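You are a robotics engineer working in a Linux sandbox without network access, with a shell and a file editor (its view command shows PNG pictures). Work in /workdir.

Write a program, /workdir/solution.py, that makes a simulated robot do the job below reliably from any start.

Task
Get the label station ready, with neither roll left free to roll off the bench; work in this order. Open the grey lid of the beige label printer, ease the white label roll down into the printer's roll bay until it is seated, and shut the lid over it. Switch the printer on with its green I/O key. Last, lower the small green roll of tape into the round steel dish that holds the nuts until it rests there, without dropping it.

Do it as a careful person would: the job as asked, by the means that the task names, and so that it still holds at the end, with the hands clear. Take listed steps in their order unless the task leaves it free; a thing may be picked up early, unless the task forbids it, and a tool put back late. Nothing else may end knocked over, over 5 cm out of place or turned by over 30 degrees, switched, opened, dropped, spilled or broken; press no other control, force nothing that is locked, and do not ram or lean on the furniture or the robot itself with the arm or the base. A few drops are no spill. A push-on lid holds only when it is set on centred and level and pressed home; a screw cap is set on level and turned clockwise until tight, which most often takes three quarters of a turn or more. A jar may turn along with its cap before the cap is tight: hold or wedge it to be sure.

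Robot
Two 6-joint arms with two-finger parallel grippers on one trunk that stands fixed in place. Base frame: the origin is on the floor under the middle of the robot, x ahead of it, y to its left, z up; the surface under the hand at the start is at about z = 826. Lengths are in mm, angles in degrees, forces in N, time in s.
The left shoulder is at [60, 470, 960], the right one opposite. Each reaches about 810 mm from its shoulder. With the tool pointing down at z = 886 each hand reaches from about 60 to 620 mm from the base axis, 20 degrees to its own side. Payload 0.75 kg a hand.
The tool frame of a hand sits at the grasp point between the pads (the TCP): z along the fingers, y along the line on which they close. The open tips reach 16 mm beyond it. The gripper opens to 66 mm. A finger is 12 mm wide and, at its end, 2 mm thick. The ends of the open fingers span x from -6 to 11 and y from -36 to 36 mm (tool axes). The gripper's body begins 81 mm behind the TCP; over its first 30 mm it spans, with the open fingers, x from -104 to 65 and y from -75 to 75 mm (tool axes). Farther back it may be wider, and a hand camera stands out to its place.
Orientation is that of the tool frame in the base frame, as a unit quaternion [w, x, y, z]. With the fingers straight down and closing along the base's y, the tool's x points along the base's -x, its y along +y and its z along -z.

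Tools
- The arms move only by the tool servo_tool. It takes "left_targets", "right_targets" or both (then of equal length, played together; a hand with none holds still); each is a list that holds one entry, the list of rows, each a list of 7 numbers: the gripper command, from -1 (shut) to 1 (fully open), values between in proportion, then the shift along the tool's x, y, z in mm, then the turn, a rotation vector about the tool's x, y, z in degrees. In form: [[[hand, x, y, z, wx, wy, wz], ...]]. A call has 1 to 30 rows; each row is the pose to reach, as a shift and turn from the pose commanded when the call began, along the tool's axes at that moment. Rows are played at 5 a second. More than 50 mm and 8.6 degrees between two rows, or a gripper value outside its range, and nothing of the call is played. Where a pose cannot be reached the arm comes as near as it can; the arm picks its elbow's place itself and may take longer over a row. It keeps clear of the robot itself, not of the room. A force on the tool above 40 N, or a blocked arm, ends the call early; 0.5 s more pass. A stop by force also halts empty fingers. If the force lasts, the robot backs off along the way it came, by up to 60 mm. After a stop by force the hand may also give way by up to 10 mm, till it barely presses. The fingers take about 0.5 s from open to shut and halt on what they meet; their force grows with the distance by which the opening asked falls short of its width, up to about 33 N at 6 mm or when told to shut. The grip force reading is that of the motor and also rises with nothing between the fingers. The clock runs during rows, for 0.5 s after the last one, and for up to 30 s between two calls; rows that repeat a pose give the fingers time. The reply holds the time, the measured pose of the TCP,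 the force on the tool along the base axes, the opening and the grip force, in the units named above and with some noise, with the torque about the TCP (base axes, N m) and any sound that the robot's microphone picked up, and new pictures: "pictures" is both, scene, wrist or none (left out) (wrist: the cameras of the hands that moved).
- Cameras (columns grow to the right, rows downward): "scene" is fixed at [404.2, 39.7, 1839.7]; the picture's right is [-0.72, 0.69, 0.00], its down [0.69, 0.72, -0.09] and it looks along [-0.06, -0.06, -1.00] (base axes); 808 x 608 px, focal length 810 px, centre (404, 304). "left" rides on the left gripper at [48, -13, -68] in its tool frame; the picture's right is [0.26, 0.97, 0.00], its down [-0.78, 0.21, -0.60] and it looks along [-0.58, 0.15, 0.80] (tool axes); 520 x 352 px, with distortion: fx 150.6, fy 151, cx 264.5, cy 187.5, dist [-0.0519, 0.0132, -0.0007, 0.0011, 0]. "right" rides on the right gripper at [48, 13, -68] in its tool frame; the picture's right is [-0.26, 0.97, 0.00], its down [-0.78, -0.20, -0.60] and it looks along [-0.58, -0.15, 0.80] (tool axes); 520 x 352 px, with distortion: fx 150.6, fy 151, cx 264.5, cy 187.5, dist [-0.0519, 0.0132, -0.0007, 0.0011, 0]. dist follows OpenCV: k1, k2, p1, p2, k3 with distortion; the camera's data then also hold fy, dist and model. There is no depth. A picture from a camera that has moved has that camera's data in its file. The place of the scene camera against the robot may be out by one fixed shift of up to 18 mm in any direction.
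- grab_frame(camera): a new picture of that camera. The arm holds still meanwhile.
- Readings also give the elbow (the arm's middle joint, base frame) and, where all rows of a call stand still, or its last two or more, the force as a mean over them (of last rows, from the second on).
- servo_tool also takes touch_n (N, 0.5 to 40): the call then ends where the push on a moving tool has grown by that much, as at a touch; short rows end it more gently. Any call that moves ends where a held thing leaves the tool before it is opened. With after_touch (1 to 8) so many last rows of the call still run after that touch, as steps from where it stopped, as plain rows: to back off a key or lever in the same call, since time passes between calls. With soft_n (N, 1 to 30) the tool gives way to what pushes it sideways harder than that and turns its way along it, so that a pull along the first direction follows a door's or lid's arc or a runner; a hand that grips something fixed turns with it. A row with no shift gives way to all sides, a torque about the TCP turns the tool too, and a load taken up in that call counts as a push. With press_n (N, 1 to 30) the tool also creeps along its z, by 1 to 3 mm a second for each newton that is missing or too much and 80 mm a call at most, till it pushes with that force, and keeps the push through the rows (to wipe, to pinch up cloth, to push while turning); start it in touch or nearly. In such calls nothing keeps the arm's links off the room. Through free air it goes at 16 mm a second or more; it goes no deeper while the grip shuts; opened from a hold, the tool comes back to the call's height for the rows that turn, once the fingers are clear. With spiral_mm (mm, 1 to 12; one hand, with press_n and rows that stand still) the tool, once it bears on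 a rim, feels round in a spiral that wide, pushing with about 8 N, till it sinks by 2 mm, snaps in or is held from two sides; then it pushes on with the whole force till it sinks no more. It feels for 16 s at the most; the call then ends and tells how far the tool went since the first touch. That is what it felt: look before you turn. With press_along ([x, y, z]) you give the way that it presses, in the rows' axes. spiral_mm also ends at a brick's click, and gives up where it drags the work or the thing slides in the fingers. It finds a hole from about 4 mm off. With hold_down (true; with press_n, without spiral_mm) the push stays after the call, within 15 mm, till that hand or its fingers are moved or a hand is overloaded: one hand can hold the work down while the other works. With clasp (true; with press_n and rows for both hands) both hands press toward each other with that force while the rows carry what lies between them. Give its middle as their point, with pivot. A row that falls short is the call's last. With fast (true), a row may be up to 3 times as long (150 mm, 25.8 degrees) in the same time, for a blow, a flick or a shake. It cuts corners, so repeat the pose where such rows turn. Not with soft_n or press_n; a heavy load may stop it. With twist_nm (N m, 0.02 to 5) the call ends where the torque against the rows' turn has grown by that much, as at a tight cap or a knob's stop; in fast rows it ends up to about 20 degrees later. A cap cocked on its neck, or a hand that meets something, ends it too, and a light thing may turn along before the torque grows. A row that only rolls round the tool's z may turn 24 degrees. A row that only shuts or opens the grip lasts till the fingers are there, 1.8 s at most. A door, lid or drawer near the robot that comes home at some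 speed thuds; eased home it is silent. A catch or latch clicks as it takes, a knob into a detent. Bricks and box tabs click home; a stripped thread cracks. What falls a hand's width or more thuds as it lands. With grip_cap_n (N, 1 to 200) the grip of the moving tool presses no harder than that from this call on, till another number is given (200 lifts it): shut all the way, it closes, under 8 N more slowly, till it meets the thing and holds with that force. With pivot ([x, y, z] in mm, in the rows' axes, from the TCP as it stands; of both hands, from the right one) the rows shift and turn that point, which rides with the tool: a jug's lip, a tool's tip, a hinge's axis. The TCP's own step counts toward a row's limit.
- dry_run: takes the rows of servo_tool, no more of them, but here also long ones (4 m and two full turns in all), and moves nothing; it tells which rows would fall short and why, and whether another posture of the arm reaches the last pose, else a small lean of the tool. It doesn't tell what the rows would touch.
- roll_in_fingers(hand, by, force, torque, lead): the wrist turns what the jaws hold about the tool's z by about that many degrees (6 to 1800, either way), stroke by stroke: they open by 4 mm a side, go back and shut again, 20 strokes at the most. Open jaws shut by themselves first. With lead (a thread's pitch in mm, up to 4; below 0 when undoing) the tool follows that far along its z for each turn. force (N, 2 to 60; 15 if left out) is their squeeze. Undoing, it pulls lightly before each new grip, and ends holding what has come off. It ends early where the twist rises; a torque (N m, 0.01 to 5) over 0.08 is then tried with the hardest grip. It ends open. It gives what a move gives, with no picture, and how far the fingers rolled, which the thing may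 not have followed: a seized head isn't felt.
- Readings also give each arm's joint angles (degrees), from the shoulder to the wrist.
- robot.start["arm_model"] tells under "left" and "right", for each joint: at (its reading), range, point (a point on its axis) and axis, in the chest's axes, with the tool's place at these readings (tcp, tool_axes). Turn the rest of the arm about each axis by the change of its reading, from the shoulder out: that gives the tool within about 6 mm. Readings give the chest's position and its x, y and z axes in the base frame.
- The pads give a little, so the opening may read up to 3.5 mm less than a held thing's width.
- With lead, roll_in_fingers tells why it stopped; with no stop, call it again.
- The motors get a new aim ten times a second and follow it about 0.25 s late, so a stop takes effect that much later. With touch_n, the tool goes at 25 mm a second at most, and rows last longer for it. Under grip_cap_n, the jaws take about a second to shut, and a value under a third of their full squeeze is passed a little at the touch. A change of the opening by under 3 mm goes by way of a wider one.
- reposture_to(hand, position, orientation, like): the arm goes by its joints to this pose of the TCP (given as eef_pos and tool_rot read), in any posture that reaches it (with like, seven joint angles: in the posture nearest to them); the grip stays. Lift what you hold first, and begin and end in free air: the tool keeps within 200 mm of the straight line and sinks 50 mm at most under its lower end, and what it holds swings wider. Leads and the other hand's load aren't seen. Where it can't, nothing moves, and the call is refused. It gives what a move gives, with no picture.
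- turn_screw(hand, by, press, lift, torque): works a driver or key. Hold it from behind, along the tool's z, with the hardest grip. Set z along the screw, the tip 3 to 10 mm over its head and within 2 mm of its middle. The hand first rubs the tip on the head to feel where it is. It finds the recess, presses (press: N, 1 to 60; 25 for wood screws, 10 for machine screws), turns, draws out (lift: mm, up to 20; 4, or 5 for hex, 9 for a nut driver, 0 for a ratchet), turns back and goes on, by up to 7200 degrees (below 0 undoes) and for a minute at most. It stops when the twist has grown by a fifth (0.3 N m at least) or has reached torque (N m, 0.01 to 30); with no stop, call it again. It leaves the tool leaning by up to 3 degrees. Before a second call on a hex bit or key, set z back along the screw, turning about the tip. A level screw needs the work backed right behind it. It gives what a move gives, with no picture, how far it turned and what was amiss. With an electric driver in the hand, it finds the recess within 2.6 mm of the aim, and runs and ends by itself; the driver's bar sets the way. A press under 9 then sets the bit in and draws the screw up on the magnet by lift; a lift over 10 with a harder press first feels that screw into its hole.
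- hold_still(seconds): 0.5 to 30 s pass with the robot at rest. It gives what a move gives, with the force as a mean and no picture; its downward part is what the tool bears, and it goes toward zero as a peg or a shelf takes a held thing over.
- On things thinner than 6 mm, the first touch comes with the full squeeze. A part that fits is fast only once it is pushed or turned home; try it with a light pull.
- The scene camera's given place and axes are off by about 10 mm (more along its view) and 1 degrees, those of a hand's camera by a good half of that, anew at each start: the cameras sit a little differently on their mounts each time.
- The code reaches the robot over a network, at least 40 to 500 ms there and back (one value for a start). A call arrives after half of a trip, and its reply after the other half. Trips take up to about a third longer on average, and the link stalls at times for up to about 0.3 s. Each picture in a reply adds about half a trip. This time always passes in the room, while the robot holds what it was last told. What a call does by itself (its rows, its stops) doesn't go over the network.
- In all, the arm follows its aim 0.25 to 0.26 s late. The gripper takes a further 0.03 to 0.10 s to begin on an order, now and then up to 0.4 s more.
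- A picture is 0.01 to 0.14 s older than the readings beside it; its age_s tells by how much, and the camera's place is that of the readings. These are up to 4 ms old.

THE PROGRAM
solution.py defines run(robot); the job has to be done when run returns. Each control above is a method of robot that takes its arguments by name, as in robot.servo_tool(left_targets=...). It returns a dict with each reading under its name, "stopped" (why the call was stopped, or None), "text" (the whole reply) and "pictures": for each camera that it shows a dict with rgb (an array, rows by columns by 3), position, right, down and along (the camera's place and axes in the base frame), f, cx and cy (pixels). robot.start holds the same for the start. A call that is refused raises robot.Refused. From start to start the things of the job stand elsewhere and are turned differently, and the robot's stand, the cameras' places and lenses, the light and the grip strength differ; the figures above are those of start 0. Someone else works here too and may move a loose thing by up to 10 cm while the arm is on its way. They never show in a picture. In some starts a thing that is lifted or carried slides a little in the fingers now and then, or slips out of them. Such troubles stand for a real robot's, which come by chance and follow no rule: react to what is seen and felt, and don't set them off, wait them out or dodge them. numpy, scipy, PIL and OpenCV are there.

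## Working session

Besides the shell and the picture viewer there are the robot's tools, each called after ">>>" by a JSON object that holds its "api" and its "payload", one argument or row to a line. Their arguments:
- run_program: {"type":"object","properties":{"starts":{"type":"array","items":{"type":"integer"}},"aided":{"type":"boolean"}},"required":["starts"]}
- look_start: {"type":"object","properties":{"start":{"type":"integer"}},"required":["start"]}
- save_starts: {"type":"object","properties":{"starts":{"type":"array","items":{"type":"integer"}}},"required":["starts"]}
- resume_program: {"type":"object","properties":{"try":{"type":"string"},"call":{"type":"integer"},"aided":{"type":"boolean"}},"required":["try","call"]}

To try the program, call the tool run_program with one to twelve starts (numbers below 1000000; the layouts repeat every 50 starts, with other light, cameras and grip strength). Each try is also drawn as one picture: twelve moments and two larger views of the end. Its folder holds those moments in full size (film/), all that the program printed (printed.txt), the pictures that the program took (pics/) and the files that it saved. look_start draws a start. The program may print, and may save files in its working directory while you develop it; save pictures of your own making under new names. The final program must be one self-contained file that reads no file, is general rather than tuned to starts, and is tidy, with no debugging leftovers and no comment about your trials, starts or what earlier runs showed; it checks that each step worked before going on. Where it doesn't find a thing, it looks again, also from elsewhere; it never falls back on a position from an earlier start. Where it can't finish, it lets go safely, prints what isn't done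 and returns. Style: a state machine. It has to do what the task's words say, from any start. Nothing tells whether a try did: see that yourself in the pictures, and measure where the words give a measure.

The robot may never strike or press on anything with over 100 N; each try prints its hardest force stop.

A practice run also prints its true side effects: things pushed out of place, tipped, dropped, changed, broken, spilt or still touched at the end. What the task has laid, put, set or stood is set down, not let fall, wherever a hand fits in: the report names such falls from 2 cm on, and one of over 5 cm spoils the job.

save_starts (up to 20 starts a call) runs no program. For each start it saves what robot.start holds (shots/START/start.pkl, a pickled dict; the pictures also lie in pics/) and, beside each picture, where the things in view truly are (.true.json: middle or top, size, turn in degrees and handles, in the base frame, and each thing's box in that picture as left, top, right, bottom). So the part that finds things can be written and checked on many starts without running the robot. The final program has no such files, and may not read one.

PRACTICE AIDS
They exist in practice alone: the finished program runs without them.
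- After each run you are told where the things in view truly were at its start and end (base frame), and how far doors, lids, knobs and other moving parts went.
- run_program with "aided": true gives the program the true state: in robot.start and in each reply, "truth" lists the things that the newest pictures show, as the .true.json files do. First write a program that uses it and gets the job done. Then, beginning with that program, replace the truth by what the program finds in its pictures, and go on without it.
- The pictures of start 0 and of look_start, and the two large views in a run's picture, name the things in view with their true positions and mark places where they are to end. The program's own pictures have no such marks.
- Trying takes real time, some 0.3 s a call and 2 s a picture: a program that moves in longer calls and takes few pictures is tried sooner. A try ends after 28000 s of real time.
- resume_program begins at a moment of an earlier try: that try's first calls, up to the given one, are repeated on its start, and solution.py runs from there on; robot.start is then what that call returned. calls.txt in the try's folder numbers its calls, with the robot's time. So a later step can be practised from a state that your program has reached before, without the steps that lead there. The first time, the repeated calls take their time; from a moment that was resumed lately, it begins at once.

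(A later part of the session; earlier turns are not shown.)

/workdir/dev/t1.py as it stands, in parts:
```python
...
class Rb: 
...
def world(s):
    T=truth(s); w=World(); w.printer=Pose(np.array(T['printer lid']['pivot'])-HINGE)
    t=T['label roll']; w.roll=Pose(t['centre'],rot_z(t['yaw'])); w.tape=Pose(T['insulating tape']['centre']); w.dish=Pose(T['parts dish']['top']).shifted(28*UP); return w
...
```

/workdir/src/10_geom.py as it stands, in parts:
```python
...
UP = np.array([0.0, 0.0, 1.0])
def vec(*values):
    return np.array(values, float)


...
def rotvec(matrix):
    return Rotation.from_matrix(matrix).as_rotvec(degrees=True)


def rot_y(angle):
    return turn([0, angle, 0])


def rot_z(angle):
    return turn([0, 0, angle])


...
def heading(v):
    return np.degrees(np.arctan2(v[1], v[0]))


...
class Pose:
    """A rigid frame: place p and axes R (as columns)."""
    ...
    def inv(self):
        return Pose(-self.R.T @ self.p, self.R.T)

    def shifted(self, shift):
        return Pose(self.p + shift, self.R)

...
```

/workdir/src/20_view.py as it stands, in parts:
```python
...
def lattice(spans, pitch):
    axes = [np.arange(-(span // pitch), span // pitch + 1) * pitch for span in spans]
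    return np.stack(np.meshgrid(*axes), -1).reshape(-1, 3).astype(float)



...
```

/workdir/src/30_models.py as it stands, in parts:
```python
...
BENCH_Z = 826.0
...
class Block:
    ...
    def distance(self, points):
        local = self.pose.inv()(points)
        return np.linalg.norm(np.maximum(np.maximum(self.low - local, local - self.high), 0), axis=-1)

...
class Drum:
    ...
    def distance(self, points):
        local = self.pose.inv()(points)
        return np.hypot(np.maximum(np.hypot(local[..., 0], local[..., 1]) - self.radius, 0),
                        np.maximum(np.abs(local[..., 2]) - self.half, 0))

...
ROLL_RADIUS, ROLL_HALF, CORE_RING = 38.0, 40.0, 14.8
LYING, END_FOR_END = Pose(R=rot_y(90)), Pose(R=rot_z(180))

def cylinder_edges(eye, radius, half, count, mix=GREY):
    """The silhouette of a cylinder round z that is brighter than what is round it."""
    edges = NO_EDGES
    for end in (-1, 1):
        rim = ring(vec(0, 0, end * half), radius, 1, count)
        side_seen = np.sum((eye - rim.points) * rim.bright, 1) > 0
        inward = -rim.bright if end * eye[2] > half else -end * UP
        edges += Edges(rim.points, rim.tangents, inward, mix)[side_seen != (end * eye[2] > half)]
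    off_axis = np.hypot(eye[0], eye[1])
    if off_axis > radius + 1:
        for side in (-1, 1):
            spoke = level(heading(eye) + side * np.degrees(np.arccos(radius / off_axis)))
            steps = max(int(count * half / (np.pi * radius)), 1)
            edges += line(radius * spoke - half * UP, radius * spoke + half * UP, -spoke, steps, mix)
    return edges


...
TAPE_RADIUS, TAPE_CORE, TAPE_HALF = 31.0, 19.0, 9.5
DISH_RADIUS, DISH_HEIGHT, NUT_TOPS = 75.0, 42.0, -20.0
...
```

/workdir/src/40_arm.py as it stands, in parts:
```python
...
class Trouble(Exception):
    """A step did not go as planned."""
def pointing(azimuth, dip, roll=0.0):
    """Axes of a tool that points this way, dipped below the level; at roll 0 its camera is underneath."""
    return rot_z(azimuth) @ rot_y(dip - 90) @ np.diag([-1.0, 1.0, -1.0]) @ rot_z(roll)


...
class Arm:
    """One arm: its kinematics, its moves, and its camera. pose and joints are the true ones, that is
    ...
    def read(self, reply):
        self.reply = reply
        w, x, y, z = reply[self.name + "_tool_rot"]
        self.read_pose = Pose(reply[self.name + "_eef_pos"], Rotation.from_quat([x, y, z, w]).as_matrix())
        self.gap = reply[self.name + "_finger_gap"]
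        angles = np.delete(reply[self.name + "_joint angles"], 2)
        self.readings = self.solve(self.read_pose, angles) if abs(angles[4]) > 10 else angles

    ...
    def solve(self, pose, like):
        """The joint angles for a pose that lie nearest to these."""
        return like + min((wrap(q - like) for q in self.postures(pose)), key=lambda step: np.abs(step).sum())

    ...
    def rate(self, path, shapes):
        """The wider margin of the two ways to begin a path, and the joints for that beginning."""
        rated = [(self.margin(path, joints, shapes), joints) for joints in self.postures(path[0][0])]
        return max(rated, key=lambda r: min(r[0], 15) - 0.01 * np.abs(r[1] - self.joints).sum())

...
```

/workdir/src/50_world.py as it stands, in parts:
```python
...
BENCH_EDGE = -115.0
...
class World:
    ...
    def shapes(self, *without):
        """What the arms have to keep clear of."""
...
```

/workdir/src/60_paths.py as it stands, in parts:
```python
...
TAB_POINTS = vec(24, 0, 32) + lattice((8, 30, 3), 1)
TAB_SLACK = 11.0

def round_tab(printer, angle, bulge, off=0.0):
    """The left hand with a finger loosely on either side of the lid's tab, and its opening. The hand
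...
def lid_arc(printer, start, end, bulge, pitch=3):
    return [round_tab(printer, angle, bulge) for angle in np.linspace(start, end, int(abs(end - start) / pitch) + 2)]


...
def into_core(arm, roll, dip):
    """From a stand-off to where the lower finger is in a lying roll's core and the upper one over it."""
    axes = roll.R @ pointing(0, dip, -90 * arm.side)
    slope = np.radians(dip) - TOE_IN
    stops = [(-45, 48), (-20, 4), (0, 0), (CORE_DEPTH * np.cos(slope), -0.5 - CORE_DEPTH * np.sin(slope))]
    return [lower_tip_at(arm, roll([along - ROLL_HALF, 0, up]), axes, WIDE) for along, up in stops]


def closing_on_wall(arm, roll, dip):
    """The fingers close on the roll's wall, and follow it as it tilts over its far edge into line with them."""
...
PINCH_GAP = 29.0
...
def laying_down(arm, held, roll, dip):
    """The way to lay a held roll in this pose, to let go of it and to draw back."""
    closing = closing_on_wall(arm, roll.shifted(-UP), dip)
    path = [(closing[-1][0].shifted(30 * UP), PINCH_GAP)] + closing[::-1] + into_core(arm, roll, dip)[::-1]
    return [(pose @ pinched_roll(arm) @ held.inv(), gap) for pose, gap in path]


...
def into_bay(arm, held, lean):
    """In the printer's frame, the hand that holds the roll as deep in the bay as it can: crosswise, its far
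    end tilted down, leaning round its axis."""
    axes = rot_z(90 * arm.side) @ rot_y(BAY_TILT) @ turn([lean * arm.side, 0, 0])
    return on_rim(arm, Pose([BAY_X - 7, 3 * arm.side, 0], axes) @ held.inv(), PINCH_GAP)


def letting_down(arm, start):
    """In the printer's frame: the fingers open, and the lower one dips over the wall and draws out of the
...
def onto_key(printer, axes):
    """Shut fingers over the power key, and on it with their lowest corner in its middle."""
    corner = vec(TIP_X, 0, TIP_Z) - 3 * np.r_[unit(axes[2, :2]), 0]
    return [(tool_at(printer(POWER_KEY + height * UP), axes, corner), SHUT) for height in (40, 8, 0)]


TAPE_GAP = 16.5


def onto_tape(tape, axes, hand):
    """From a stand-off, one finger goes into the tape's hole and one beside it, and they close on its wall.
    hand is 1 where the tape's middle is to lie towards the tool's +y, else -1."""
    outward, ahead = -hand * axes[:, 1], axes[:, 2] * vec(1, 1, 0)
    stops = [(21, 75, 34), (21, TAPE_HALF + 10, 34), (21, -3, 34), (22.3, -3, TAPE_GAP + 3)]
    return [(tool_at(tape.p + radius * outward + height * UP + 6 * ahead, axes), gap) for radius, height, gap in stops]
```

```bash
cd /workdir; cat src/70_job.py; cat dev/mk.sh dev/H.py dev/S.py dev/e10.py dev/e11.py
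```

```text
# ---------------------------------------------------------------- the job

LID_OPEN = 94.0


class Job:
    def __init__(self, robot):
        self.robot, self.world = robot, World()
        self.left, self.right = self.arms = [Arm(robot, name) for name in ("left", "right")]
        for arm in self.arms:
            arm.calibrate(robot.start["pictures"][arm.name])

    def park(self, arm):
        if np.abs(arm.joints - arm.home).max() > 8:
            arm.travel(arm.home, self.world.shapes())

    def choose(self, plans, shapes, enough=12):
        """The plan with the best margin for its cost. A plan is (cost, arm, path, key)."""
        best = None
        for cost, arm, path, key in sorted(plans, key=lambda plan: plan[0]):
            if best and enough - cost <= best[0]:
                break
            margin, joints = arm.rate(path, shapes)
            if margin > 2 and (not best or min(margin, enough) - cost > best[0]):
                best = min(margin, enough) - cost, joints, key
        if not best:
            raise Trouble("no hand can get there")
        return best[1:]

    def calibrate(self):
        world, sightings, guess = self.world, [], self.world.printer
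        for arm in self.arms:
            found = 0
            for _, joints in zip(range(8), vantage_points(arm, world.printer([10, 0, 0]), world.shapes())):
                arm.travel(joints, world.shapes())
                view = arm.look()
                span = 21 if found > 1 else 45
                fit = search_fit([seen_from(view, printer_edges, world.lid_angle)], world.printer, (span,) * 3,
                                 near(world.printer, span, 4), pitch=3 if found > 1 else 4)
                if fit.good(60, 0.6):
                    sightings.append((arm, arm.readings, arm.pose.inv() @ fit.pose, fit.firmness))
                    world.printer, misfits = calibrate_arms(self.arms, sightings, guess)
                    found += 1
                if found == 4:
                    break
            self.park(arm)
        return misfits

    def see_printer(self, arm, span=9):
        """The printer's pose as this arm has it just now."""
        known = self.world.printer
        fit = search_fit([seen_from(arm.look(), printer_edges, self.world.lid_angle)], known, (span,) * 3,
                         near(known, 2, 0.4), tries=2)
        return fit.pose if fit.good(30, 0.5) else known

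    def plan_lid(self, start, end):
        printer = self.world.printer
        plans = [(abs(bulge - 12) / 5, self.left, [round_tab(printer, start, bulge, 1.3)] + lid_arc(printer, start, end, bulge, 8)
                  + [round_tab(printer, end, bulge, 1.3)], bulge) for bulge in range(-20, 35, 4)]
        return self.choose(plans, self.world.shapes("lid", "printer"))

    def plan_pinch(self, arm, roll, steepest=55):
        plans = [((dip - 20) / 5, arm, into_core(arm, way, dip) + closing_on_wall(arm, way, dip)[::2], (way, dip))
                 for way in (roll, roll @ END_FOR_END) for dip in range(20, steepest + 1, 5)]
        return self.choose(plans, self.world.shapes("roll"))

    def see_roll(self, arm, known, span):
        view = arm.look()
        fit = search_fit([seen_from(view, roll_edges)], known, (span, span, 3),
                         near(known, vec(span, span, 2), vec(0.5, 0.5, span / 2)))
        snap('roll', view, (fit.pose, roll_edges)); print('   roll fit', fit.fitting, fit.tried, 'vs true', roll_err(fit.pose))
        if not fit.good(25, 0.55):
            raise Trouble("the label roll is not where it was")
        return Pose(fit.pose.p, rot_z(heading(fit.pose.R[:, 0])))

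    def see_held_roll(self, arm):
        view, known = arm.look(), arm.pose @ pinched_roll(arm)
        fit = search_fit([seen_from(view, roll_edges)], known, (6, 6, 6), near(known, 5, 5))
        snap('held', view, (fit.pose, roll_edges)); print('   held fit', fit.fitting, fit.tried, 'vs true', roll_err(fit.pose), 'vs nominal', (known.inv() @ fit.pose).p, rotvec(known.R.T @ fit.pose.R))
        return arm.pose.inv() @ fit.pose

    def pinch_roll(self, arm):
        world = self.world
        joints, (roll, dip) = self.plan_pinch(arm, world.roll)
        print('pinch', arm.name, 'az', heading(roll.R[:, 0]), 'dip', dip, joints)
        arm.grip(WIDE, wait=1)
        arm.travel(joints, world.shapes())
        roll = self.see_roll(arm, roll, 24)
        arm.go(*into_core(arm, roll, dip)[:2], pace=15)
        roll = self.see_roll(arm, roll, 6)
        path = into_core(arm, roll, dip)
        arm.settle(path[1][0])
        arm.go(*path[2:], pace=5, free=False); show(arm, 'inserted', path[-1][0]); arm.look(); print('   roll', roll_err(roll))
        path = closing_on_wall(arm, roll, dip)
        arm.follow(*path, pace=5, free=False); show(arm, 'closed', path[-1][0]); arm.look(); print('   roll', roll_err(roll))
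        arm.grip(SHUT); show(arm, 'gripped')
        arm.go(arm.pose.shifted(30 * UP), pace=8, free=False); show(arm, 'lifted')
        world.roll = None
        held = self.see_held_roll(arm)
        arm.load = np.array([[*held([x, 0, 0]), 44] for x in (-20, 20)])
        return held

    def plan_bay(self, arm, held):
        printer, plans = self.world.printer, []
        for lean in range(0, 41, 5):
            start = into_bay(arm, held, lean)
            path = [(start.shifted(75 * UP), PINCH_GAP)] + letting_down(arm, start)
            plans.append((lean / 10, arm, [(printer @ pose, gap) for pose, gap in path], lean))
        return self.choose(plans, self.world.shapes("printer", "roll"), 8)

    def plan_turn(self, held):
        """A pose on the bench that the right hand can lay the roll in and the left hand can take it from."""
        world, arm = self.world, self.right
        now, shapes = arm.pose @ held, world.shapes("roll", "bench")
        spots = lattice((140, 140, 0), 35) + vec(*now.p[:2], BENCH_Z + ROLL_RADIUS)
        inside = world.printer.inv()(spots)[:, 0] - BENCH_EDGE
        room = np.min([shape.distance(spots) for shape in shapes], 0)
        costs = np.linalg.norm(spots - now.p, axis=1) + 2 * np.maximum(100 - inside, 0) + 2 * np.maximum(90 - room, 0)
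        choice = [(cost + 1.5 * abs(yaw - heading(now.R[:, 0])), yaw, *spot) for yaw in range(-60, 165, 15)
                  for cost, spot in zip(costs[(inside > 60) & (room > 68)], spots[(inside > 60) & (room > 68)])]
        for _, yaw, *spot in sorted(choice):
            roll = Pose(spot, rot_z(yaw))
            for dip in (20, 30) if self.suits_left(roll) else ():
                path = laying_down(arm, held, roll, dip)
                margin, joints = arm.rate(path, world.shapes("roll"))
                if margin > 10:
                    return roll, path, joints
        raise Trouble("there is no room to lay the roll down")

    def suits_left(self, roll):
        return any(self.left.rate(into_core(self.left, way, dip) + closing_on_wall(self.left, way, dip), self.world.shapes("roll"))[0] > 12
                   for way in (roll, roll @ END_FOR_END) for dip in (20, 25, 30))
#!/bin/sh
cd /workdir; cat src/[0-8]*.py dev/H.py dev/S.py "$@" > solution.py; python3 -c "import solution"
# ---- dev harness
import pickle, time
np.set_printoptions(precision=1,suppress=True,linewidth=220)
LOG=[]; T={}; NOTES=[]
class Spy:
    def __init__(s,robot):
        s.r=robot; s.start=robot.start; s.Refused=robot.Refused; s.t=0; s.note('start',{},robot.start)
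    def note(s,name,kw,r):
        for k in r.get('truth') or []: T[k['name']]=k
        s.t=r.get('t',s.t); LOG.append((name,kw,r))
        ex=[l for l in r['text'].split('\n') if not l.startswith(('left_','right_','t:','chest','taken')) and 'joints allow' not in l and l.strip()]
        if ex and name!='start': print(f'   [{len(LOG)-1}] t{s.t:.0f}',' | '.join(ex)[:200])
    def __getattr__(s,name):
        f=getattr(s.r,name)
        def call(**kw):
            r=f(**kw); s.note(name,kw,r); return r
        return call
def show(a,tag,want=None):
    r=a.reply; h=a.name
    print(f"{tag:8s} [{len(LOG)-1}] {h[0]}",a.pose.p,'' if want is None else want.step_to(a.pose),'F',np.array(r[h+'_force']),'gap',a.gap,r[h+'_finger_force'],'J',np.round(a.joints))
def draw(view,edges=None,s=2,gamma=.75,label=None):
    o=(255*(view.rgb[:,:,::-1]/255.)**gamma).astype(np.uint8)
    o=cv2.resize(o,None,fx=s,fy=s,interpolation=cv2.INTER_CUBIC)
    for e,c in zip(edges if isinstance(edges,list) else [edges],[(0,0,255),(0,255,0),(255,0,255)]):
        if e is None or not len(e): continue
        px=view.project(e.points)
        for p in (px[view.shows(px)]+.5)*s-.5: cv2.circle(o,tuple(np.round(p*8).astype(int)),8,c,-1,cv2.LINE_AA,3)
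    cv2.putText(o,str(label),(5,16),0,.5,(0,255,255),1)
    return o
def snap(tag,view,*things):
    """things: (pose, model, args...)"""
    es=[m(p.inv()(view.pose.p),*a).placed(p) for p,m,*a in things]
    cv2.imwrite(f'v{len(LOG)-1:03d}_{tag}.jpg',draw(view,es,1.5,label=f'{len(LOG)-1} {tag}'))
def save(): pickle.dump(LOG,open('log.pkl','wb'))
def true_printer():
    t=T['printer lid']; return Pose(np.array(t['pivot'])-HINGE)
def true_roll():
    t=T['label roll']; return Pose(t['centre'],rot_z(t['yaw']))
def roll_err(p):
    t=T['label roll']; a=p.R[:,0]
    return f"{p.p-t['centre']} yaw {(heading(a)-t['yaw']+90)%180-90:.1f} tilt {np.degrees(np.arcsin(-a[2])):.1f}/{t.get('tilt')}"
def setup(robot,noise=15):
    job=Job(robot); w=job.world; rng=np.random.default_rng(1)
    for a in job.arms: job.park(a)
    robot.grab_frame(camera='scene')
    w.printer=true_printer().shifted(rng.normal(0,noise,3)*[1,1,0]); w.roll=true_roll(); w.tape=Pose(T['insulating tape']['centre']); w.dish=Pose(T['parts dish']['top']).shifted(28*UP)
    m=job.calibrate(); print('misfits',m,'printer err',true_printer().step_to(w.printer),'offs',job.left.offsets,job.right.offsets)
    return job
def lid(): return T['printer lid']['now']
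def open_lid(job):
    w=job.world; L=job.left
    q,b=job.plan_lid(0,LID_OPEN)
    L.grip(28,wait=1); L.travel(q,w.shapes()); P=job.see_printer(L)
    L.go(round_tab(P,0,b),pace=8); L.settle(round_tab(P,0,b)[0])
    L.follow(*lid_arc(P,0,LID_OPEN,b)[1:],pace=12,free=False); L.go(round_tab(P,LID_OPEN,b,1.3),pace=12); w.lid_angle=92
def rel_roll():
    t=T['label roll']; return f"roll {true_printer().inv()(t['centre'])} yaw {t['yaw']} tilt {t['tilt']}"
def run(robot):
  robot=Spy(robot)
  try:
    job=setup(robot); w=job.world; L=job.left
    q,b=job.plan_lid(0,LID_OPEN); print('bulge',b)
    L.grip(28,wait=1); L.travel(q,w.shapes()); p=round_tab(w.printer,0,b,1.3); L.settle(p[0]); show(L,'pre',p[0])
    P=job.see_printer(L); print('local',w.printer.step_to(P))
    L.go(round_tab(P,0,b),pace=8); L.settle(round_tab(P,0,b)[0]); show(L,'in',round_tab(P,0,b)[0]); L.look()
    for a0,a1 in ((0,15),(15,50),(50,LID_OPEN)):
        L.follow(*lid_arc(P,a0,a1,b)[1:],pace=12,free=False); L.look(); show(L,f'lid {lid()}',round_tab(P,a1,b)[0])
    L.go(round_tab(P,LID_OPEN,b,1.3),pace=12); robot.hold_still(seconds=2); L.look(); print('open',lid()); robot.grab_frame(camera='scene')
    th=lid()
    L.go(round_tab(P,th,b),pace=10); L.look(); print('recaged',lid())
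    for a0,a1 in ((th,70),(70,50),(50,35),(35,15),(15,3),(3,0),(0,-3),(-3,-6),(-6,-9)):
        L.follow(*lid_arc(P,a0,a1,b)[1:],pace=12,free=False); L.look(); show(L,f'lid {lid()}',round_tab(P,a1,b)[0])
    L.go(round_tab(P,0,b),round_tab(P,0,b,1.3),pace=12); L.look(); print('shut',lid())
  finally: save()
def run(robot):
  robot=Spy(robot)
  try:
    job=setup(robot); w=job.world; L,R=job.arms
    open_lid(job); robot.grab_frame(camera='scene'); w.roll=true_roll()
    held=job.pinch_roll(L)
    q,lean=job.plan_bay(L,held); print('lean',lean,q)
    L.travel(q,w.shapes()); show(L,'over')
    # observer
    p=camera_on(R,w.printer([80,0,10]),pointing(50,35,0),230)
    try: R.travel(R.rate([(p,66)],w.shapes())[1],w.shapes())
    except Trouble as e: print(e)
    held=job.see_held_roll(L); P=job.see_printer(L); print('local',true_printer().step_to(P))
    st=into_bay(L,held,lean)
    L.go(P@st.shifted(50*UP),pace=10); L.settle(P@st.shifted(50*UP)); R.look(); print(rel_roll())
    L.follow(P@st,pace=5,free=False); show(L,'low',P@st); L.look(); R.look(); print(rel_roll())
    for p,g in letting_down(L,st)[1:]:
        if L.opening==0: L.opening=24
        L.follow((P@p,g),pace=4,free=False); R.look(); show(L,'let',P@p); print('      ',rel_roll())
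    L.go(L.pose.shifted([0,20,40])); L.look(); R.look(); print(rel_roll())
  finally: save()
```

View /workdir/start0/pics/000_scene.png

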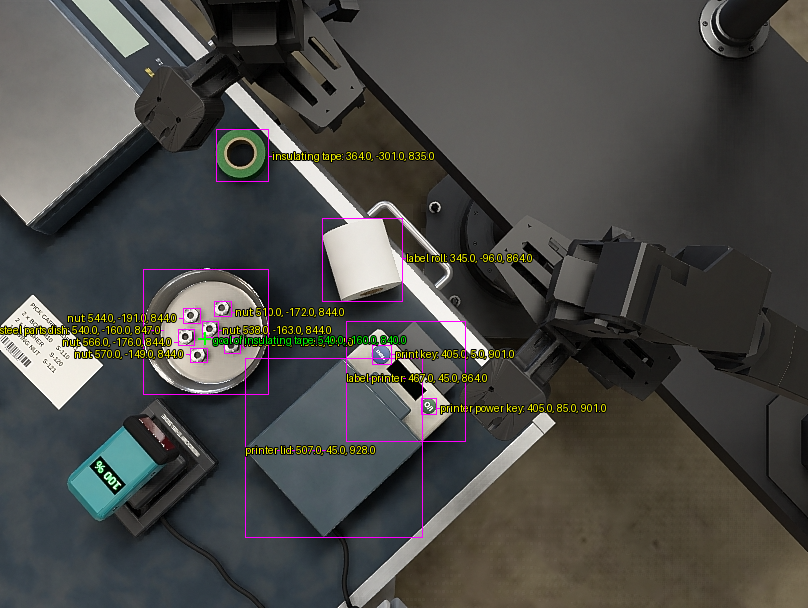

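```bash
cd /workdir; cat dev/L.py dev/t1.py dev/t3.py dev/t6.py dev/t7.py dev/mont.py dev/zm.py; ls runs runs/014*; cat shots/0/pics/*scene*.true.json | head -c 3500
```

```text
import glob,pickle,json,sys
for _f in sorted(glob.glob('/workdir/src/[0-8]*.py')): exec(compile(open(_f).read(),_f,'exec'))
np.set_printoptions(precision=2,suppress=True,linewidth=200)
def q2R(q): return Rotation.from_quat([q[1],q[2],q[3],q[0]]).as_matrix()
def truth(s):
    T={}
    for c in ['left','right','scene']:
        for t in json.load(open(f'/workdir/shots/{s}/pics/000_{c}.true.json'))['things']: T[t['name']]=t
    return T
def start(s): return pickle.load(open(f'/workdir/shots/{s}/start.pkl','rb'))
def toolpose(r,h): return Pose(r[h+'_eef_pos'],q2R(r[h+'_tool_rot']))
def draw(view,edges=None,s=2,gamma=.75,col=(0,0,255),label=None,box=None):
    o=(255*(view.rgb[:,:,::-1]/255.)**gamma).astype(np.uint8)
    o[view.hidden>0]=(o[view.hidden>0]*[1,.7,.7]).astype(np.uint8)
    x0,y0,x1,y1=box or (0,0,o.shape[1],o.shape[0])
    o=cv2.warpAffine(o,np.array([[s,0,(.5-x0)*s-.5],[0,s,(.5-y0)*s-.5]]),(int((x1-x0)*s),int((y1-y0)*s)),flags=cv2.INTER_CUBIC)
    for e,c in zip(edges if isinstance(edges,list) else [edges],[col,(0,255,0),(255,0,255),(255,255,0)]):
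        if e is None or not len(e): continue
        for p in (view.project(e.points if isinstance(e,Edges) else e)+.5-[x0,y0])*s-.5:
            if np.all(np.abs(p)<5000): cv2.circle(o,tuple(np.round(p*8).astype(int)),8,c,-1,cv2.LINE_AA,3)
    if label is not None: cv2.putText(o,str(label),(5,16),0,.5,(0,255,255),1)
    return o
def sheet(ims,cols,f='/workdir/dev/c.jpg'):
    h=max(i.shape[0] for i in ims); w=max(i.shape[1] for i in ims)
    ims=[cv2.copyMakeBorder(i,0,h-i.shape[0],0,w-i.shape[1],0) for i in ims]
    while len(ims)%cols: ims.append(ims[0]*0)
    cv2.imwrite(f,np.vstack([np.hstack(ims[i:i+cols]) for i in range(0,len(ims),cols)]))
def tview(r,h):
    v=View(r['pictures'][h]); v.pose=toolpose(r,h).inv()@v.pose; return v
def wview(r,h,mount):
    v=tview(r,h); t=toolpose(r,h); v.pose=t@mount@v.pose
    for hull in finger_hulls(r[h+'_finger_gap']): v.hide(t(hull),3)
    return v
class Replay:
    """feeds logged replies to Arm objects"""
    def __init__(s,run):
        s.log=pickle.load(open(f'/workdir/runs/{run}/log.pkl','rb')); s.start=s.log[0][2]
        s.arms={h:Arm(s,h) for h in('left','right')}
        for h,a in s.arms.items(): a.calibrate(s.start['pictures'][h])
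        s.T={}
    def grab_frame(s,camera): return s.cur
    def __iter__(s):
        for i,(n,kw,r) in enumerate(s.log):
            s.cur=r
            for k in r.get('truth') or []: s.T[k['name']]=k
            if 'left_eef_pos' in r:
                for h,a in s.arms.items():
                    before=a.joints; a.read(r); a.moved=np.where(np.abs(a.joints-before)>.2,np.sign(a.joints-before),getattr(a,'moved',np.zeros(6)))
                    if n=='reposture_to' and kw['hand']==h: a.command=Pose(kw['position'],q2R(kw['orientation']))
                    elif n=='servo_tool' and h+'_targets' in kw:
                        row=kw[h+'_targets'][0][-1]; a.command=a.command@Pose(row[1:4],turn(row[4:]))
                        if r['stopped']: a.command=a.read_pose
            yield i,n,kw,r
    def printer(s): return Pose(np.array(s.T['printer lid']['pivot'])-HINGE)
exec(open('dev/L.py').read())
import time
class Rb: 
    def __init__(s,k): s.start=start(k)
def world(s):
    T=truth(s); w=World(); w.printer=Pose(np.array(T['printer lid']['pivot'])-HINGE)
    t=T['label roll']; w.roll=Pose(t['centre'],rot_z(t['yaw'])); w.tape=Pose(T['insulating tape']['centre']); w.dish=Pose(T['parts dish']['top']).shifted(28*UP); return w
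if __name__=='__main__':
  for s in (0,1,2,6,9,11,12,17):
    rb=Rb(s); L,R=Arm(rb,'left'),Arm(rb,'right'); w=world(s)
    for a in (L,R):
        t=time.time(); a.readings=a.home; out=[]
        for q,_ in zip(vantage_points(a,w.printer([10,0,0]),w.shapes()),range(4)):
            out.append(len(a.route(q,w.shapes()))); a.readings=q
        print(s,a.name,out,round(time.time()-t,1),end=' | ')
    print(w.printer.p)
    for b in (-20,-10,0,10,20,30):
        path=[round_tab(w.printer,0,b,60)]+[round_tab(w.printer,t,b) for t in range(0,97,6)]+[round_tab(w.printer,96,b,60)]
        m=[L.margin(path,q,w.shapes('lid','printer')) for q in L.postures(path[0][0])]
        print('   ',b,np.round(m),end='')
    print()
__name__='x'
exec(open('dev/t1.py').read())
def fake(a):
    def travel(q,sh):
        r=[a.joints]+a.route(q,sh); P=[a.links(x)[2] for u,v in zip(r,r[1:]) for x in np.linspace(u,v,10)]
        c=np.array([p(pinched_roll(a).p) for p in P]); d=[np.degrees(np.arcsin(-p.R[2,2])) for p in P]
        print('T',len(r)-1,np.round(q-a.readings)[3:],'edge',round(c[:,0].min()-w.printer.p[0]+115),'top',round(c[:,2].max()),'dip',round(min(d)),round(max(d)),end=' '); a.readings=q
    a.travel=travel
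for s in range(20):
    job=Job.__new__(Job); rb=Rb(s); job.left,job.right=job.arms=[Arm(rb,'left'),Arm(rb,'right')]; job.world=w=world(s); w.lid_angle=92
    for a in job.arms: a.readings=a.home; fake(a); a.gap=29
    def pinch(a):
        q,(way,dip)=job.plan_pinch(a,w.roll); n=len(a.route(q,w.shapes())); a.readings=q
        for p,g in into_core(a,way,dip)+closing_on_wall(a,way,dip): a.readings=a.solve(p,a.readings)
        a.readings=a.solve(p.shifted(30*UP),a.readings); held=pinched_roll(a); a.load=np.array([[*held([x, 0, 0]), 44] for x in (-20, 20)])
        print(a.name[0],n,'az',round(heading(way.R[:,0])),'dip',dip,end=' '); return held
    print(s,end=' '); t=time.time()
    try:
        if not job.suits_left(w.roll):
            held=pinch(job.right); roll,path,q=job.plan_turn(held); print('->',np.round(roll.p[:2]-w.roll.p[:2]),round(heading(roll.R[:,0])),end=' ')
            job.right.travel(q,w.shapes('roll')); w.roll=roll
        L=job.left; held=pinch(L); q,lean=job.plan_bay(L,held); L.travel(q,w.shapes('roll')); print(round(time.time()-t,1))
    except Trouble as e: print(e)
exec(open('dev/L.py').read())
import time
from multiprocessing import Pool
cv2.setNumThreads(1)
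_b=best_of
def best_of(f,p,sh):
    r=sorted([round(x.fitting/max(x.tried,p),2) for x in f])[::-1]; info.append(r[:4]); return _b(f,p,sh)
def one(s):
    global info; info=[]
    T=truth(s); v=View(start(s)['pictures']['scene']); t=time.time(); TP=Pose(np.array(T['printer lid']['pivot'])-HINGE)
    P=find_printer(v,0)
    o=f'{s} P {None if P is None else np.round(TP.step_to(P)[[0,1,2,5]],1)} {info[-1][:2]}'
    if P is not None: v.pose=TP@P.inv()@v.pose
    r=find_roll(v); t_=T['label roll']
    o+=f" | R {None if r is None else (np.round(r.p-t_['centre']),round((heading(r.R[:,0])-t_['yaw']+90)%180-90),round(r.R[2,0]))} {info[-1]}"
    r=find_tape(v); o+=f" | T {None if r is None else np.round(r.p-T['insulating tape']['centre'])} {info[-1][:2]}"
    r=find_dish(v); o+=f" | D {None if r is None else np.round(r.p-T['parts dish']['top']-28*UP)} {info[-1][:2]} {time.time()-t:.1f}"
    return o
with Pool(4) as p: print('\n'.join(p.map(one,range(20))))
exec(open('dev/L.py').read())
import time
for run in ('012_start0','012_start17','014_start4'):
    rp=Replay(run); txt=open(f'runs/{run}/printed.txt').read(); import re
    o=re.search(r'offs \[(.*?)\] \[(.*?)\]',txt)
    for a,g in zip(rp.arms.values(),o.groups()): a.offsets=np.array(g.split(),float)
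    for i,n,kw,r in rp:
        if n!='grab_frame' or not any(t['name']=='printer lid' for t in r['truth']): continue
        c=kw['camera']; P=rp.printer(); tr=rp.T['printer lid']['now']
        if c=='right' or (run[:3]=='014' and i>40): continue
        v=View(r['pictures'][c]) if c=='scene' else rp.arms[c].look()
        f=search_fit([seen_from(v,printer_edges,tr)],P,(30,30,30) if c=='scene' else (6,6,6),near(P,30,1.5) if c=='scene' else near(P,2,.4),tries=2)
        t=time.time(); a,sc=find_lid_angle(v,f.pose if f.good(30,.5) else P,np.arange(0,105,1.))
        print(run,i,c,'true',tr,'est',a,round(sc,2),'fit',f.fitting,f.tried,round(time.time()-t,1))
import sys,glob,cv2,numpy as np
# usage: mont.py out cols scale files...
out,cols,sc=sys.argv[1],int(sys.argv[2]),float(sys.argv[3])
ims=[]
for f in sys.argv[4:]:
    im=cv2.imread(f)
    if im.shape[1]>600: im=cv2.resize(im,(520,391),interpolation=cv2.INTER_AREA)[20:372] if sc<1.5 else im
    im=cv2.resize(im,(int(520*sc),int(352*sc)),interpolation=cv2.INTER_CUBIC)
    cv2.putText(im,'/'.join(f.split('/')[-3::2])[:-4],(5,16),0,.55,(0,255,255),1); ims.append(im)
while len(ims)%cols: ims.append(ims[0]*0)
cv2.imwrite(out,np.vstack([np.hstack(ims[i:i+cols]) for i in range(0,len(ims),cols)]))
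import sys,cv2,numpy as np
# usage: zm.py cols scale x0 y0 x1 y1 files... -> dev/c.jpg (brightened crops)
cols,sc=int(sys.argv[1]),float(sys.argv[2]); x0,y0,x1,y1=map(int,sys.argv[3:7]); ims=[]
for f in sys.argv[7:]:
    im=cv2.imread(f)[y0:y1,x0:x1]; im=(255*(im/255.)**.65).astype(np.uint8)
    im=cv2.resize(im,None,fx=sc,fy=sc,interpolation=cv2.INTER_CUBIC); cv2.putText(im,'/'.join(f.split('/')[-3::2])[:-4],(5,16),0,.5,(0,255,255),1); ims.append(im)
while len(ims)%cols: ims.append(ims[0]*0)
cv2.imwrite('/workdir/dev/c.jpg',np.vstack([np.hstack(ims[i:i+cols]) for i in range(0,len(ims),cols)]))
runs:
002_start0
003_start0
004_start0
005_start11
006_start3
007_start3
007_start6
008_start7
009_start0
010_start0
010_start11
010_start3
011_start0
012_start0
012_start17
013_start4
014_start4

runs/014_start4:
calls.txt
film
film.png
log.pkl
pics
printed.txt
solution.py
v036_roll.jpg
v038_roll.jpg
v047_held.jpg
v053_held.jpg
{"time_s": 0.0, "things": [{"name": "printer lid", "centre": [507.0, 45.0, 928.0], "handles": [[427.0, 45.0, 933.0]], "moves": "turns", "axis": [0.0, 1.0, 0.0], "pivot": [585.0, 45.0, 903.0], "now": -0.0, "shut_open": [0.0, 105.0], "box": [245, 358, 422, 537]}, {"name": "label roll", "centre": [345.0, -96.0, 864.0], "size": [80.0, 76.0, 76.0], "yaw": -116.0, "tilt": 0, "foot_top_z": [826.0, 902.0], "box": [322, 218, 402, 301]}, {"name": "printer power key", "centre": [405.0, 85.0, 901.0], "handles": [[405.0, 85.0, 903.0]], "moves": "slides", "axis": [0.0, 0.0, -1.0], "now": -0.0, "shut_open": [0.0, 2.0], "box": [421, 398, 436, 414]}, {"name": "insulating tape", "centre": [364.0, -301.0, 835.0], "size": [62.0, 62.0, 19.0], "yaw": 36.0, "tilt": 0, "foot_top_z": [826.0, 845.0], "box": [216, 129, 268, 181]}, {"name": "parts dish", "top": [540.0, -160.0, 840.0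], "size": [94.0, 94.0], "yaw": -90.0}, {"name": "print key", "centre": [405.0, 5.0, 901.0], "handles": [[405.0, 5.0, 903.0]], "moves": "slides", "axis": [0.0, 0.0, -1.0], "now": -0.0, "shut_open": [0.0, 2.0], "box": [372, 345, 391, 364]}, {"name": "label printer", "centre": [467.0, 45.0, 864.0], "size": [130.0, 236.0, 77.0], "yaw": -90.0, "tilt": 0, "foot_top_z": [826.0, 903.0], "box": [346, 321, 465, 441]}, {"name": "nut", "centre": [510.0, -172.0, 844.0], "size": [19.0, 16.0, 8.0], "yaw": 25.0, "tilt": 0, "foot_top_z": [840.0, 848.0], "box": [214, 301, 231, 316]}, {"name": "nut", "centre": [538.0, -163.0, 844.0], "size": [19.0, 16.0, 8.0], "yaw": 2.0, "tilt": 0, "foot_top_z": [840.0, 848.0], "box": [202, 321, 218, 337]}, {"name": "nut", "centre": [532.0, -130.0, 844.0], "size": [19.0, 16.0, 8.0], "yaw": -21.0, "tilt": 0, "foot_top_z": [840.0, 848.0], "box": [224, 337, 240, 353]}, {"name": "nut", "centre": [544.0, -191.0, 844.0], "size": [19.0, 16.0, 8.0], "yaw": -90.0, "tilt": 0, "foot_top_z": [840.0, 848.0], "box": [183, 308, 200, 323]}, {"name": "steel parts dish", "centre": [540.0, -160.0, 847.0], "size": [150.0, 146.0, 42.0], "yaw": -90.0, "tilt": 0, "foot_top_z": [826.0, 868.0], "box": [143, 269, 268, 394]}, {"name": "nut", "centre": [566.0, -176.0, 844.0], "size": [19.0, 16.0, 8.0], "yaw": -67.0, "tilt": 0, "foot_top_z": [840.0, 848.0], "box": [178, 329, 194, 345]}, {"name": "nut", "centre": [570.0, -149.0, 844.0], "size": [19.0, 16.0, 8.0], "yaw": -44.0, "tilt": 0, "foot_top_z": [840.0, 848.0], "box": [190, 348, 207, 362]}]}
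```

```bash
cd /workdir; cp src/70_job.py dev/old_job.py; rm src/70_job.py
cat > src/65_plans.py <<'EOF'


# ---------------------------------------------------------------- choosing how to do a step


def choose(plans, shapes, enough=12):
    """Takes the plan (cost, arm, path, details) with the best margin for its cost.
    Returns the joint angles to begin it with, and its details."""
    best = None
    for cost, arm, path, details in sorted(plans, key=lambda plan: plan[0]):
        if best and enough - cost <= best[0]:
            break
        margin, joints = arm.rate(path, shapes)
        if margin > 2 and (not best or min(margin, enough) - cost > best[0]):
            best = min(margin, enough) - cost, joints, details
    if not best:
        raise Trouble("the hand cannot get there")
    return best[1:]


def plan_lid(world, arm, end):
    printer, start, plans = world.printer, world.lid_angle, []
    for bulge in range(-20, 35, 4):
        off_start, off_end = (round_tab(printer, angle, bulge, STAND_OFF) for angle in (start, end))
        plans.append((abs(bulge - 12) / 5, arm, [off_start, *lid_arc(printer, start, end, bulge, 8), off_end], bulge))
    return choose(plans, world.shapes("lid", "printer"))


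def ways_in(roll, steepest):
    """The ways to pinch a roll: its pose with x leading into the core, and the hand's dip against that."""
    if upright(roll):
        return [(Pose(roll.p, rot_z(yaw) @ rot_y(90)), 0) for yaw in range(0, 360, 20)]
    return [(way, dip) for way in (roll, roll @ END_FOR_END) for dip in range(20, steepest + 1, 5)]


def pinching(arm, way, dip):
    return into_core(arm, way, dip) + closing_on_wall(arm, way, dip)[::2]


def suits(world, arm, roll):
    """Whether this arm can pinch a roll in this pose with ease."""
    return any(arm.rate(pinching(arm, *way), world.shapes("roll"))[0] > 12 for way in ways_in(roll, 30))


def plan_pinch(world, arm):
    plans = [(dip / 5, arm, pinching(arm, way, dip), (way, dip)) for way, dip in ways_in(world.roll, 55)]
    return choose(plans, world.shapes("roll"))


def plan_handover(world, arm, held, taker):
    """A way to lay the held roll down close by, in a pose that suits the other arm."""
    now = arm.pose @ held
    spots = lattice((140, 140, 0), 35) + vec(*now.p[:2], BENCH_Z + ROLL_RADIUS)
    inside = world.printer.inv()(spots)[:, 0] - BENCH_EDGE
    room = np.min([shape.distance(spots) for shape in world.shapes("roll", "bench")], 0)
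    costs = np.linalg.norm(spots - now.p, axis=1) + 2 * np.maximum(100 - inside, 0) + 2 * np.maximum(90 - room, 0)
    free = (inside > 60) & (room > 68)
    choice = [(cost + 1.5 * abs(yaw - heading(now.R[:, 0])), yaw, *spot)
              for yaw in range(-60, 165, 15) for cost, spot in zip(costs[free], spots[free])]
    for _, yaw, *spot in sorted(choice):
        roll = Pose(spot, rot_z(yaw))
        for dip in (20, 30) if suits(world, taker, roll) else ():
            margin, joints = arm.rate(laying_down(arm, held, roll, dip), world.shapes("roll"))
            if margin > 10:
                return joints, (roll, dip)
    raise Trouble("there is no room to lay the label roll down")


def plan_bay(world, arm, held):
    plans = []
    for lean in range(0, 41, 5):
        deepest = into_bay(arm, held, lean)
        path = [(deepest.shifted(75 * UP), PINCH_GAP)] + letting_down(arm, deepest)
        plans.append((lean / 10, arm, [(world.printer @ pose, gap) for pose, gap in path], lean))
    return choose(plans, world.shapes("printer", "roll"), 8)


def plan_key(world, arm):
    aims = [(azimuth, dip, roll) for azimuth in range(-80, 1, 20) for dip in (55, 65, 75, 85) for roll in (-90, 0, 90)]
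    plans = [(abs(aim[1] - 75) / 10 + abs(aim[2]) / 90, arm, onto_key(world.printer, pointing(*aim)), pointing(*aim))
             for aim in aims]
    return choose(plans, world.shapes("printer"))


def plan_dish(world, arm, held):
    """The way to set the held tape level on the nuts."""
    plans = []
    for yaw in range(-180, 180, 15):
        pose = Pose(world.dish(RESTING_TAPE), rot_z(yaw)) @ held.inv()
        turning = np.linalg.norm(rotvec(pose.R @ arm.pose.R.T))
        plans.append((turning / 15, arm, [(pose.shifted(rise * UP), TAPE_WIDE) for rise in (OVER_DISH, 0)], yaw))
    return choose(plans, world.shapes("dish", "tape"))


def plan_tape(world, arms):
    """A grip on the tape with which the hand also gets to the dish."""
    plans = []
    for arm in arms:
        for dip, roll in ((85, 0), (75, 0), (65, 0), (55, 0), (85, 180), (75, 180)):
            grips = [(pointing(arm.side * azimuth, dip, roll), hand) for azimuth in range(-30, 121, 15) for hand in (-1, 1)]
            for hand in (-1, 1):
                over_dish = [onto_tape(Pose(world.dish(RESTING_TAPE)), axes, hand) for axes, h in grips if h == hand]
                if max(arm.rate(path, world.shapes("dish", "tape"))[0] for path in over_dish) > 12:
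                    plans += [((85 - dip) / 8 + roll / 90 + abs(heading(axes[:, 2]) - 40 * arm.side) / 30 + 3 * (arm.side < 0),
                               arm, onto_tape(world.tape, axes, hand), (arm, axes, hand)) for axes, h in grips if h == hand]
    return choose(plans, world.shapes("tape"))
EOF
python3 - <<'EOF'
import re
p='/workdir/src/60_paths.py'; s=open(p).read()
s=s.replace("TAB_SLACK = 11.0","TAB_SLACK, STAND_OFF = 11.0, 1.3")
s=s.replace("TAPE_GAP = 16.5\n","TAPE_GAP, TAPE_WIDE = 16.5, 34.0\nRESTING_TAPE, OVER_DISH = UP * (NUT_TOPS + TAPE_HALF), 48.0\n")
s=s.replace("stops = [(21, 75, 34), (21, TAPE_HALF + 10, 34), (21, -3, 34), (22.3, -3, TAPE_GAP + 3)]","stops = [(21, 85, TAPE_WIDE), (21, TAPE_HALF + 14, TAPE_WIDE), (21, -3, TAPE_WIDE), (22.3, -3, TAPE_GAP + 3)]")
open(p,'w').write(s)
p='/workdir/src/30_models.py'; s=open(p).read()
s=s.replace('''def cylinder_edges(eye''','''def upright(roll):
    return abs(roll.R[2, 0]) > 0.7


def cylinder_edges(eye''')
open(p,'w').write(s)
EOF
cat > dev/t8.py <<'EOF'
__name__='x'
exec(open('dev/t1.py').read())
for s in range(20):
    rb=Rb(s); L,R=arms=[Arm(rb,'left'),Arm(rb,'right')]; w=world(s); w.roll=None
    for a in arms: a.readings=a.home
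    t=time.time(); print(s,end=' ')
    try:
        q,ax=plan_key(w,L); print('key az',round(heading(ax[:,2])),'dip',round(np.degrees(np.arcsin(-ax[2,2]))),np.round(q),end=' | ')
        q,(a,ax,hand)=plan_tape(w,arms); print(a.name,'az',round(heading(ax[:,2])),'dip',round(np.degrees(np.arcsin(-ax[2,2]))),hand,np.round(q),end=' ')
        a.readings=q; p=onto_tape(w.tape,ax,hand)[-1][0]; a.readings=a.solve(p,q); held=p.inv()@w.tape
        q2,yaw=plan_dish(w,a,held); print(yaw,np.round(q2),round(time.time()-t,1))
    except Trouble as e: print(e)
EOF
python3 dev/t8.py
```

```text
0 key az -40 dip 65 [50. 17. 90. -5. 48. 13.] | right az 45 dip 85 -1 [ 32.  -1. 116.   1.  60. -14.] 15 [ 34.  43.  51.   2.  81. -26.] 0.4
1 key az -40 dip 65 [ 52.  -8. 122.  -8.  41.  17.] | right az 45 dip 85 -1 [ 55.   7. 106.  -1.  62.  11.] 15 [ 49.  41.  55.   1.  79. -11.] 0.5
2 key az -40 dip 65 [ 51.   5. 108.  -7.  43.  14.] | right az 45 dip 85 -1 [ 37.   2. 112.   1.  61.  -9.] 15 [ 42.  41.  55.   2.  79. -19.] 0.4
3 key az -40 dip 65 [ 51.   5. 108.  -7.  43.  14.] | right az 45 dip 85 -1 [ 32.  15.  94.   1.  66. -13.] 15 [ 42.  41.  55.   2.  79. -19.] 0.4
4 key az -40 dip 65 [ 52.  -8. 122.  -8.  41.  17.] | right az 45 dip 85 -1 [ 61.  -2. 117.  -2.  60.  17.] 15 [ 49.  41.  55.   1.  79. -11.] 0.5
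5 key az -40 dip 65 [ 51.   5. 108.  -7.  43.  14.] | right az 45 dip 85 -1 [ 50.  -1. 116.  -0.  60.   5.] 15 [ 42.  41.  55.   2.  79. -19.] 0.5
6 key az -40 dip 65 [ 45.  -2. 116.  -3.  41.   7.] | right az 45 dip 75 -1 [ 35.  14.  97.   3.  54. -11.] 0 [46. 42. 54. -0. 69.  1.] 0.4
7 key az -40 dip 65 [50. 17. 90. -5. 48. 13.] | right az 45 dip 85 -1 [ 23.  25.  78.   2.  72. -23.] 15 [ 34.  43.  51.   2.  81. -26.] 0.4
8 key az -40 dip 65 [ 45.  -2. 116.  -3.  41.   7.] | right az 0 dip 55 -1 [ 37.  22.  92. -31.  42.  56.] 0 [ 54.  41.  62. -33.  59.  67.] 0.3
9 key az -40 dip 65 [55. 12. 98. -9. 46. 20.] | right az 45 dip 85 -1 [ 35.  -7. 123.   1.  59. -11.] 15 [ 37.  33.  69.   2.  74. -23.] 0.4
10 key az -40 dip 65 [ 45.  11. 100.  -3.  45.   7.] | right az 45 dip 75 -1 [ 37.  -3. 119.   3.  49.  -9.] 0 [38. 43. 53.  2. 70. -7.] 0.3
11 key az -40 dip 65 [ 45.  11. 100.  -3.  45.   7.] | right az 45 dip 75 -1 [ 41.   1. 115.   1.  49.  -5.] 0 [38. 43. 53.  2. 70. -7.] 0.4
12 key az -40 dip 65 [ 39.   5. 108.   0.  43.  -1.] | right az 45 dip 65 -1 [ 30.  24.  85.   8.  48. -19.] 0 [42. 43. 55.  1. 57. -3.] 0.2
13 key az -40 dip 65 [ 52.  -8. 122.  -8.  41.  17.] | right az 45 dip 85 -1 [ 49.   4. 109.  -0.  61.   4.] 15 [ 49.  41.  55.   1.  79. -11.] 0.5
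14 key az -40 dip 65 [ 51.   5. 108.  -7.  43.  14.] | right az 45 dip 85 -1 [ 33.  11. 100.   1.  64. -13.] 15 [ 42.  41.  55.   2.  79. -19.] 0.4
15 key az -40 dip 65 [55. 12. 98. -9. 46. 20.] | right az 60 dip 85 -1 [ 20.  19.  89.   3.  69. -42.] 0 [ 37.  33.  69.   2.  74. -23.] 0.4
16 key az -40 dip 65 [ 39.   5. 108.   0.  43.  -1.] | right az 45 dip 65 -1 [ 41.   8. 108.   2.  39.  -5.] 0 [42. 43. 55.  1. 57. -3.] 0.2
17 key az -40 dip 65 [ 57.  -0. 114. -11.  43.  24.] | right az 45 dip 85 -1 [ 59.   2. 112.  -1.  61.  15.] 15 [ 45.  32.  71.   1.  73. -15.] 0.5
18 key az -40 dip 65 [55. 12. 98. -9. 46. 20.] | right az 60 dip 85 1 [ 18.  23.  83.   4.  71. 137.] 0 [ 37.  32.  71.   2.  73. 157.] 0.4
19 key az -40 dip 65 [ 45.  11. 100.  -3.  45.   7.] | right az 30 dip 75 -1 [ 29.   8. 106.   0.  51.  -2.] 0 [40. 45. 49. -3. 71. 10.] 0.3
```

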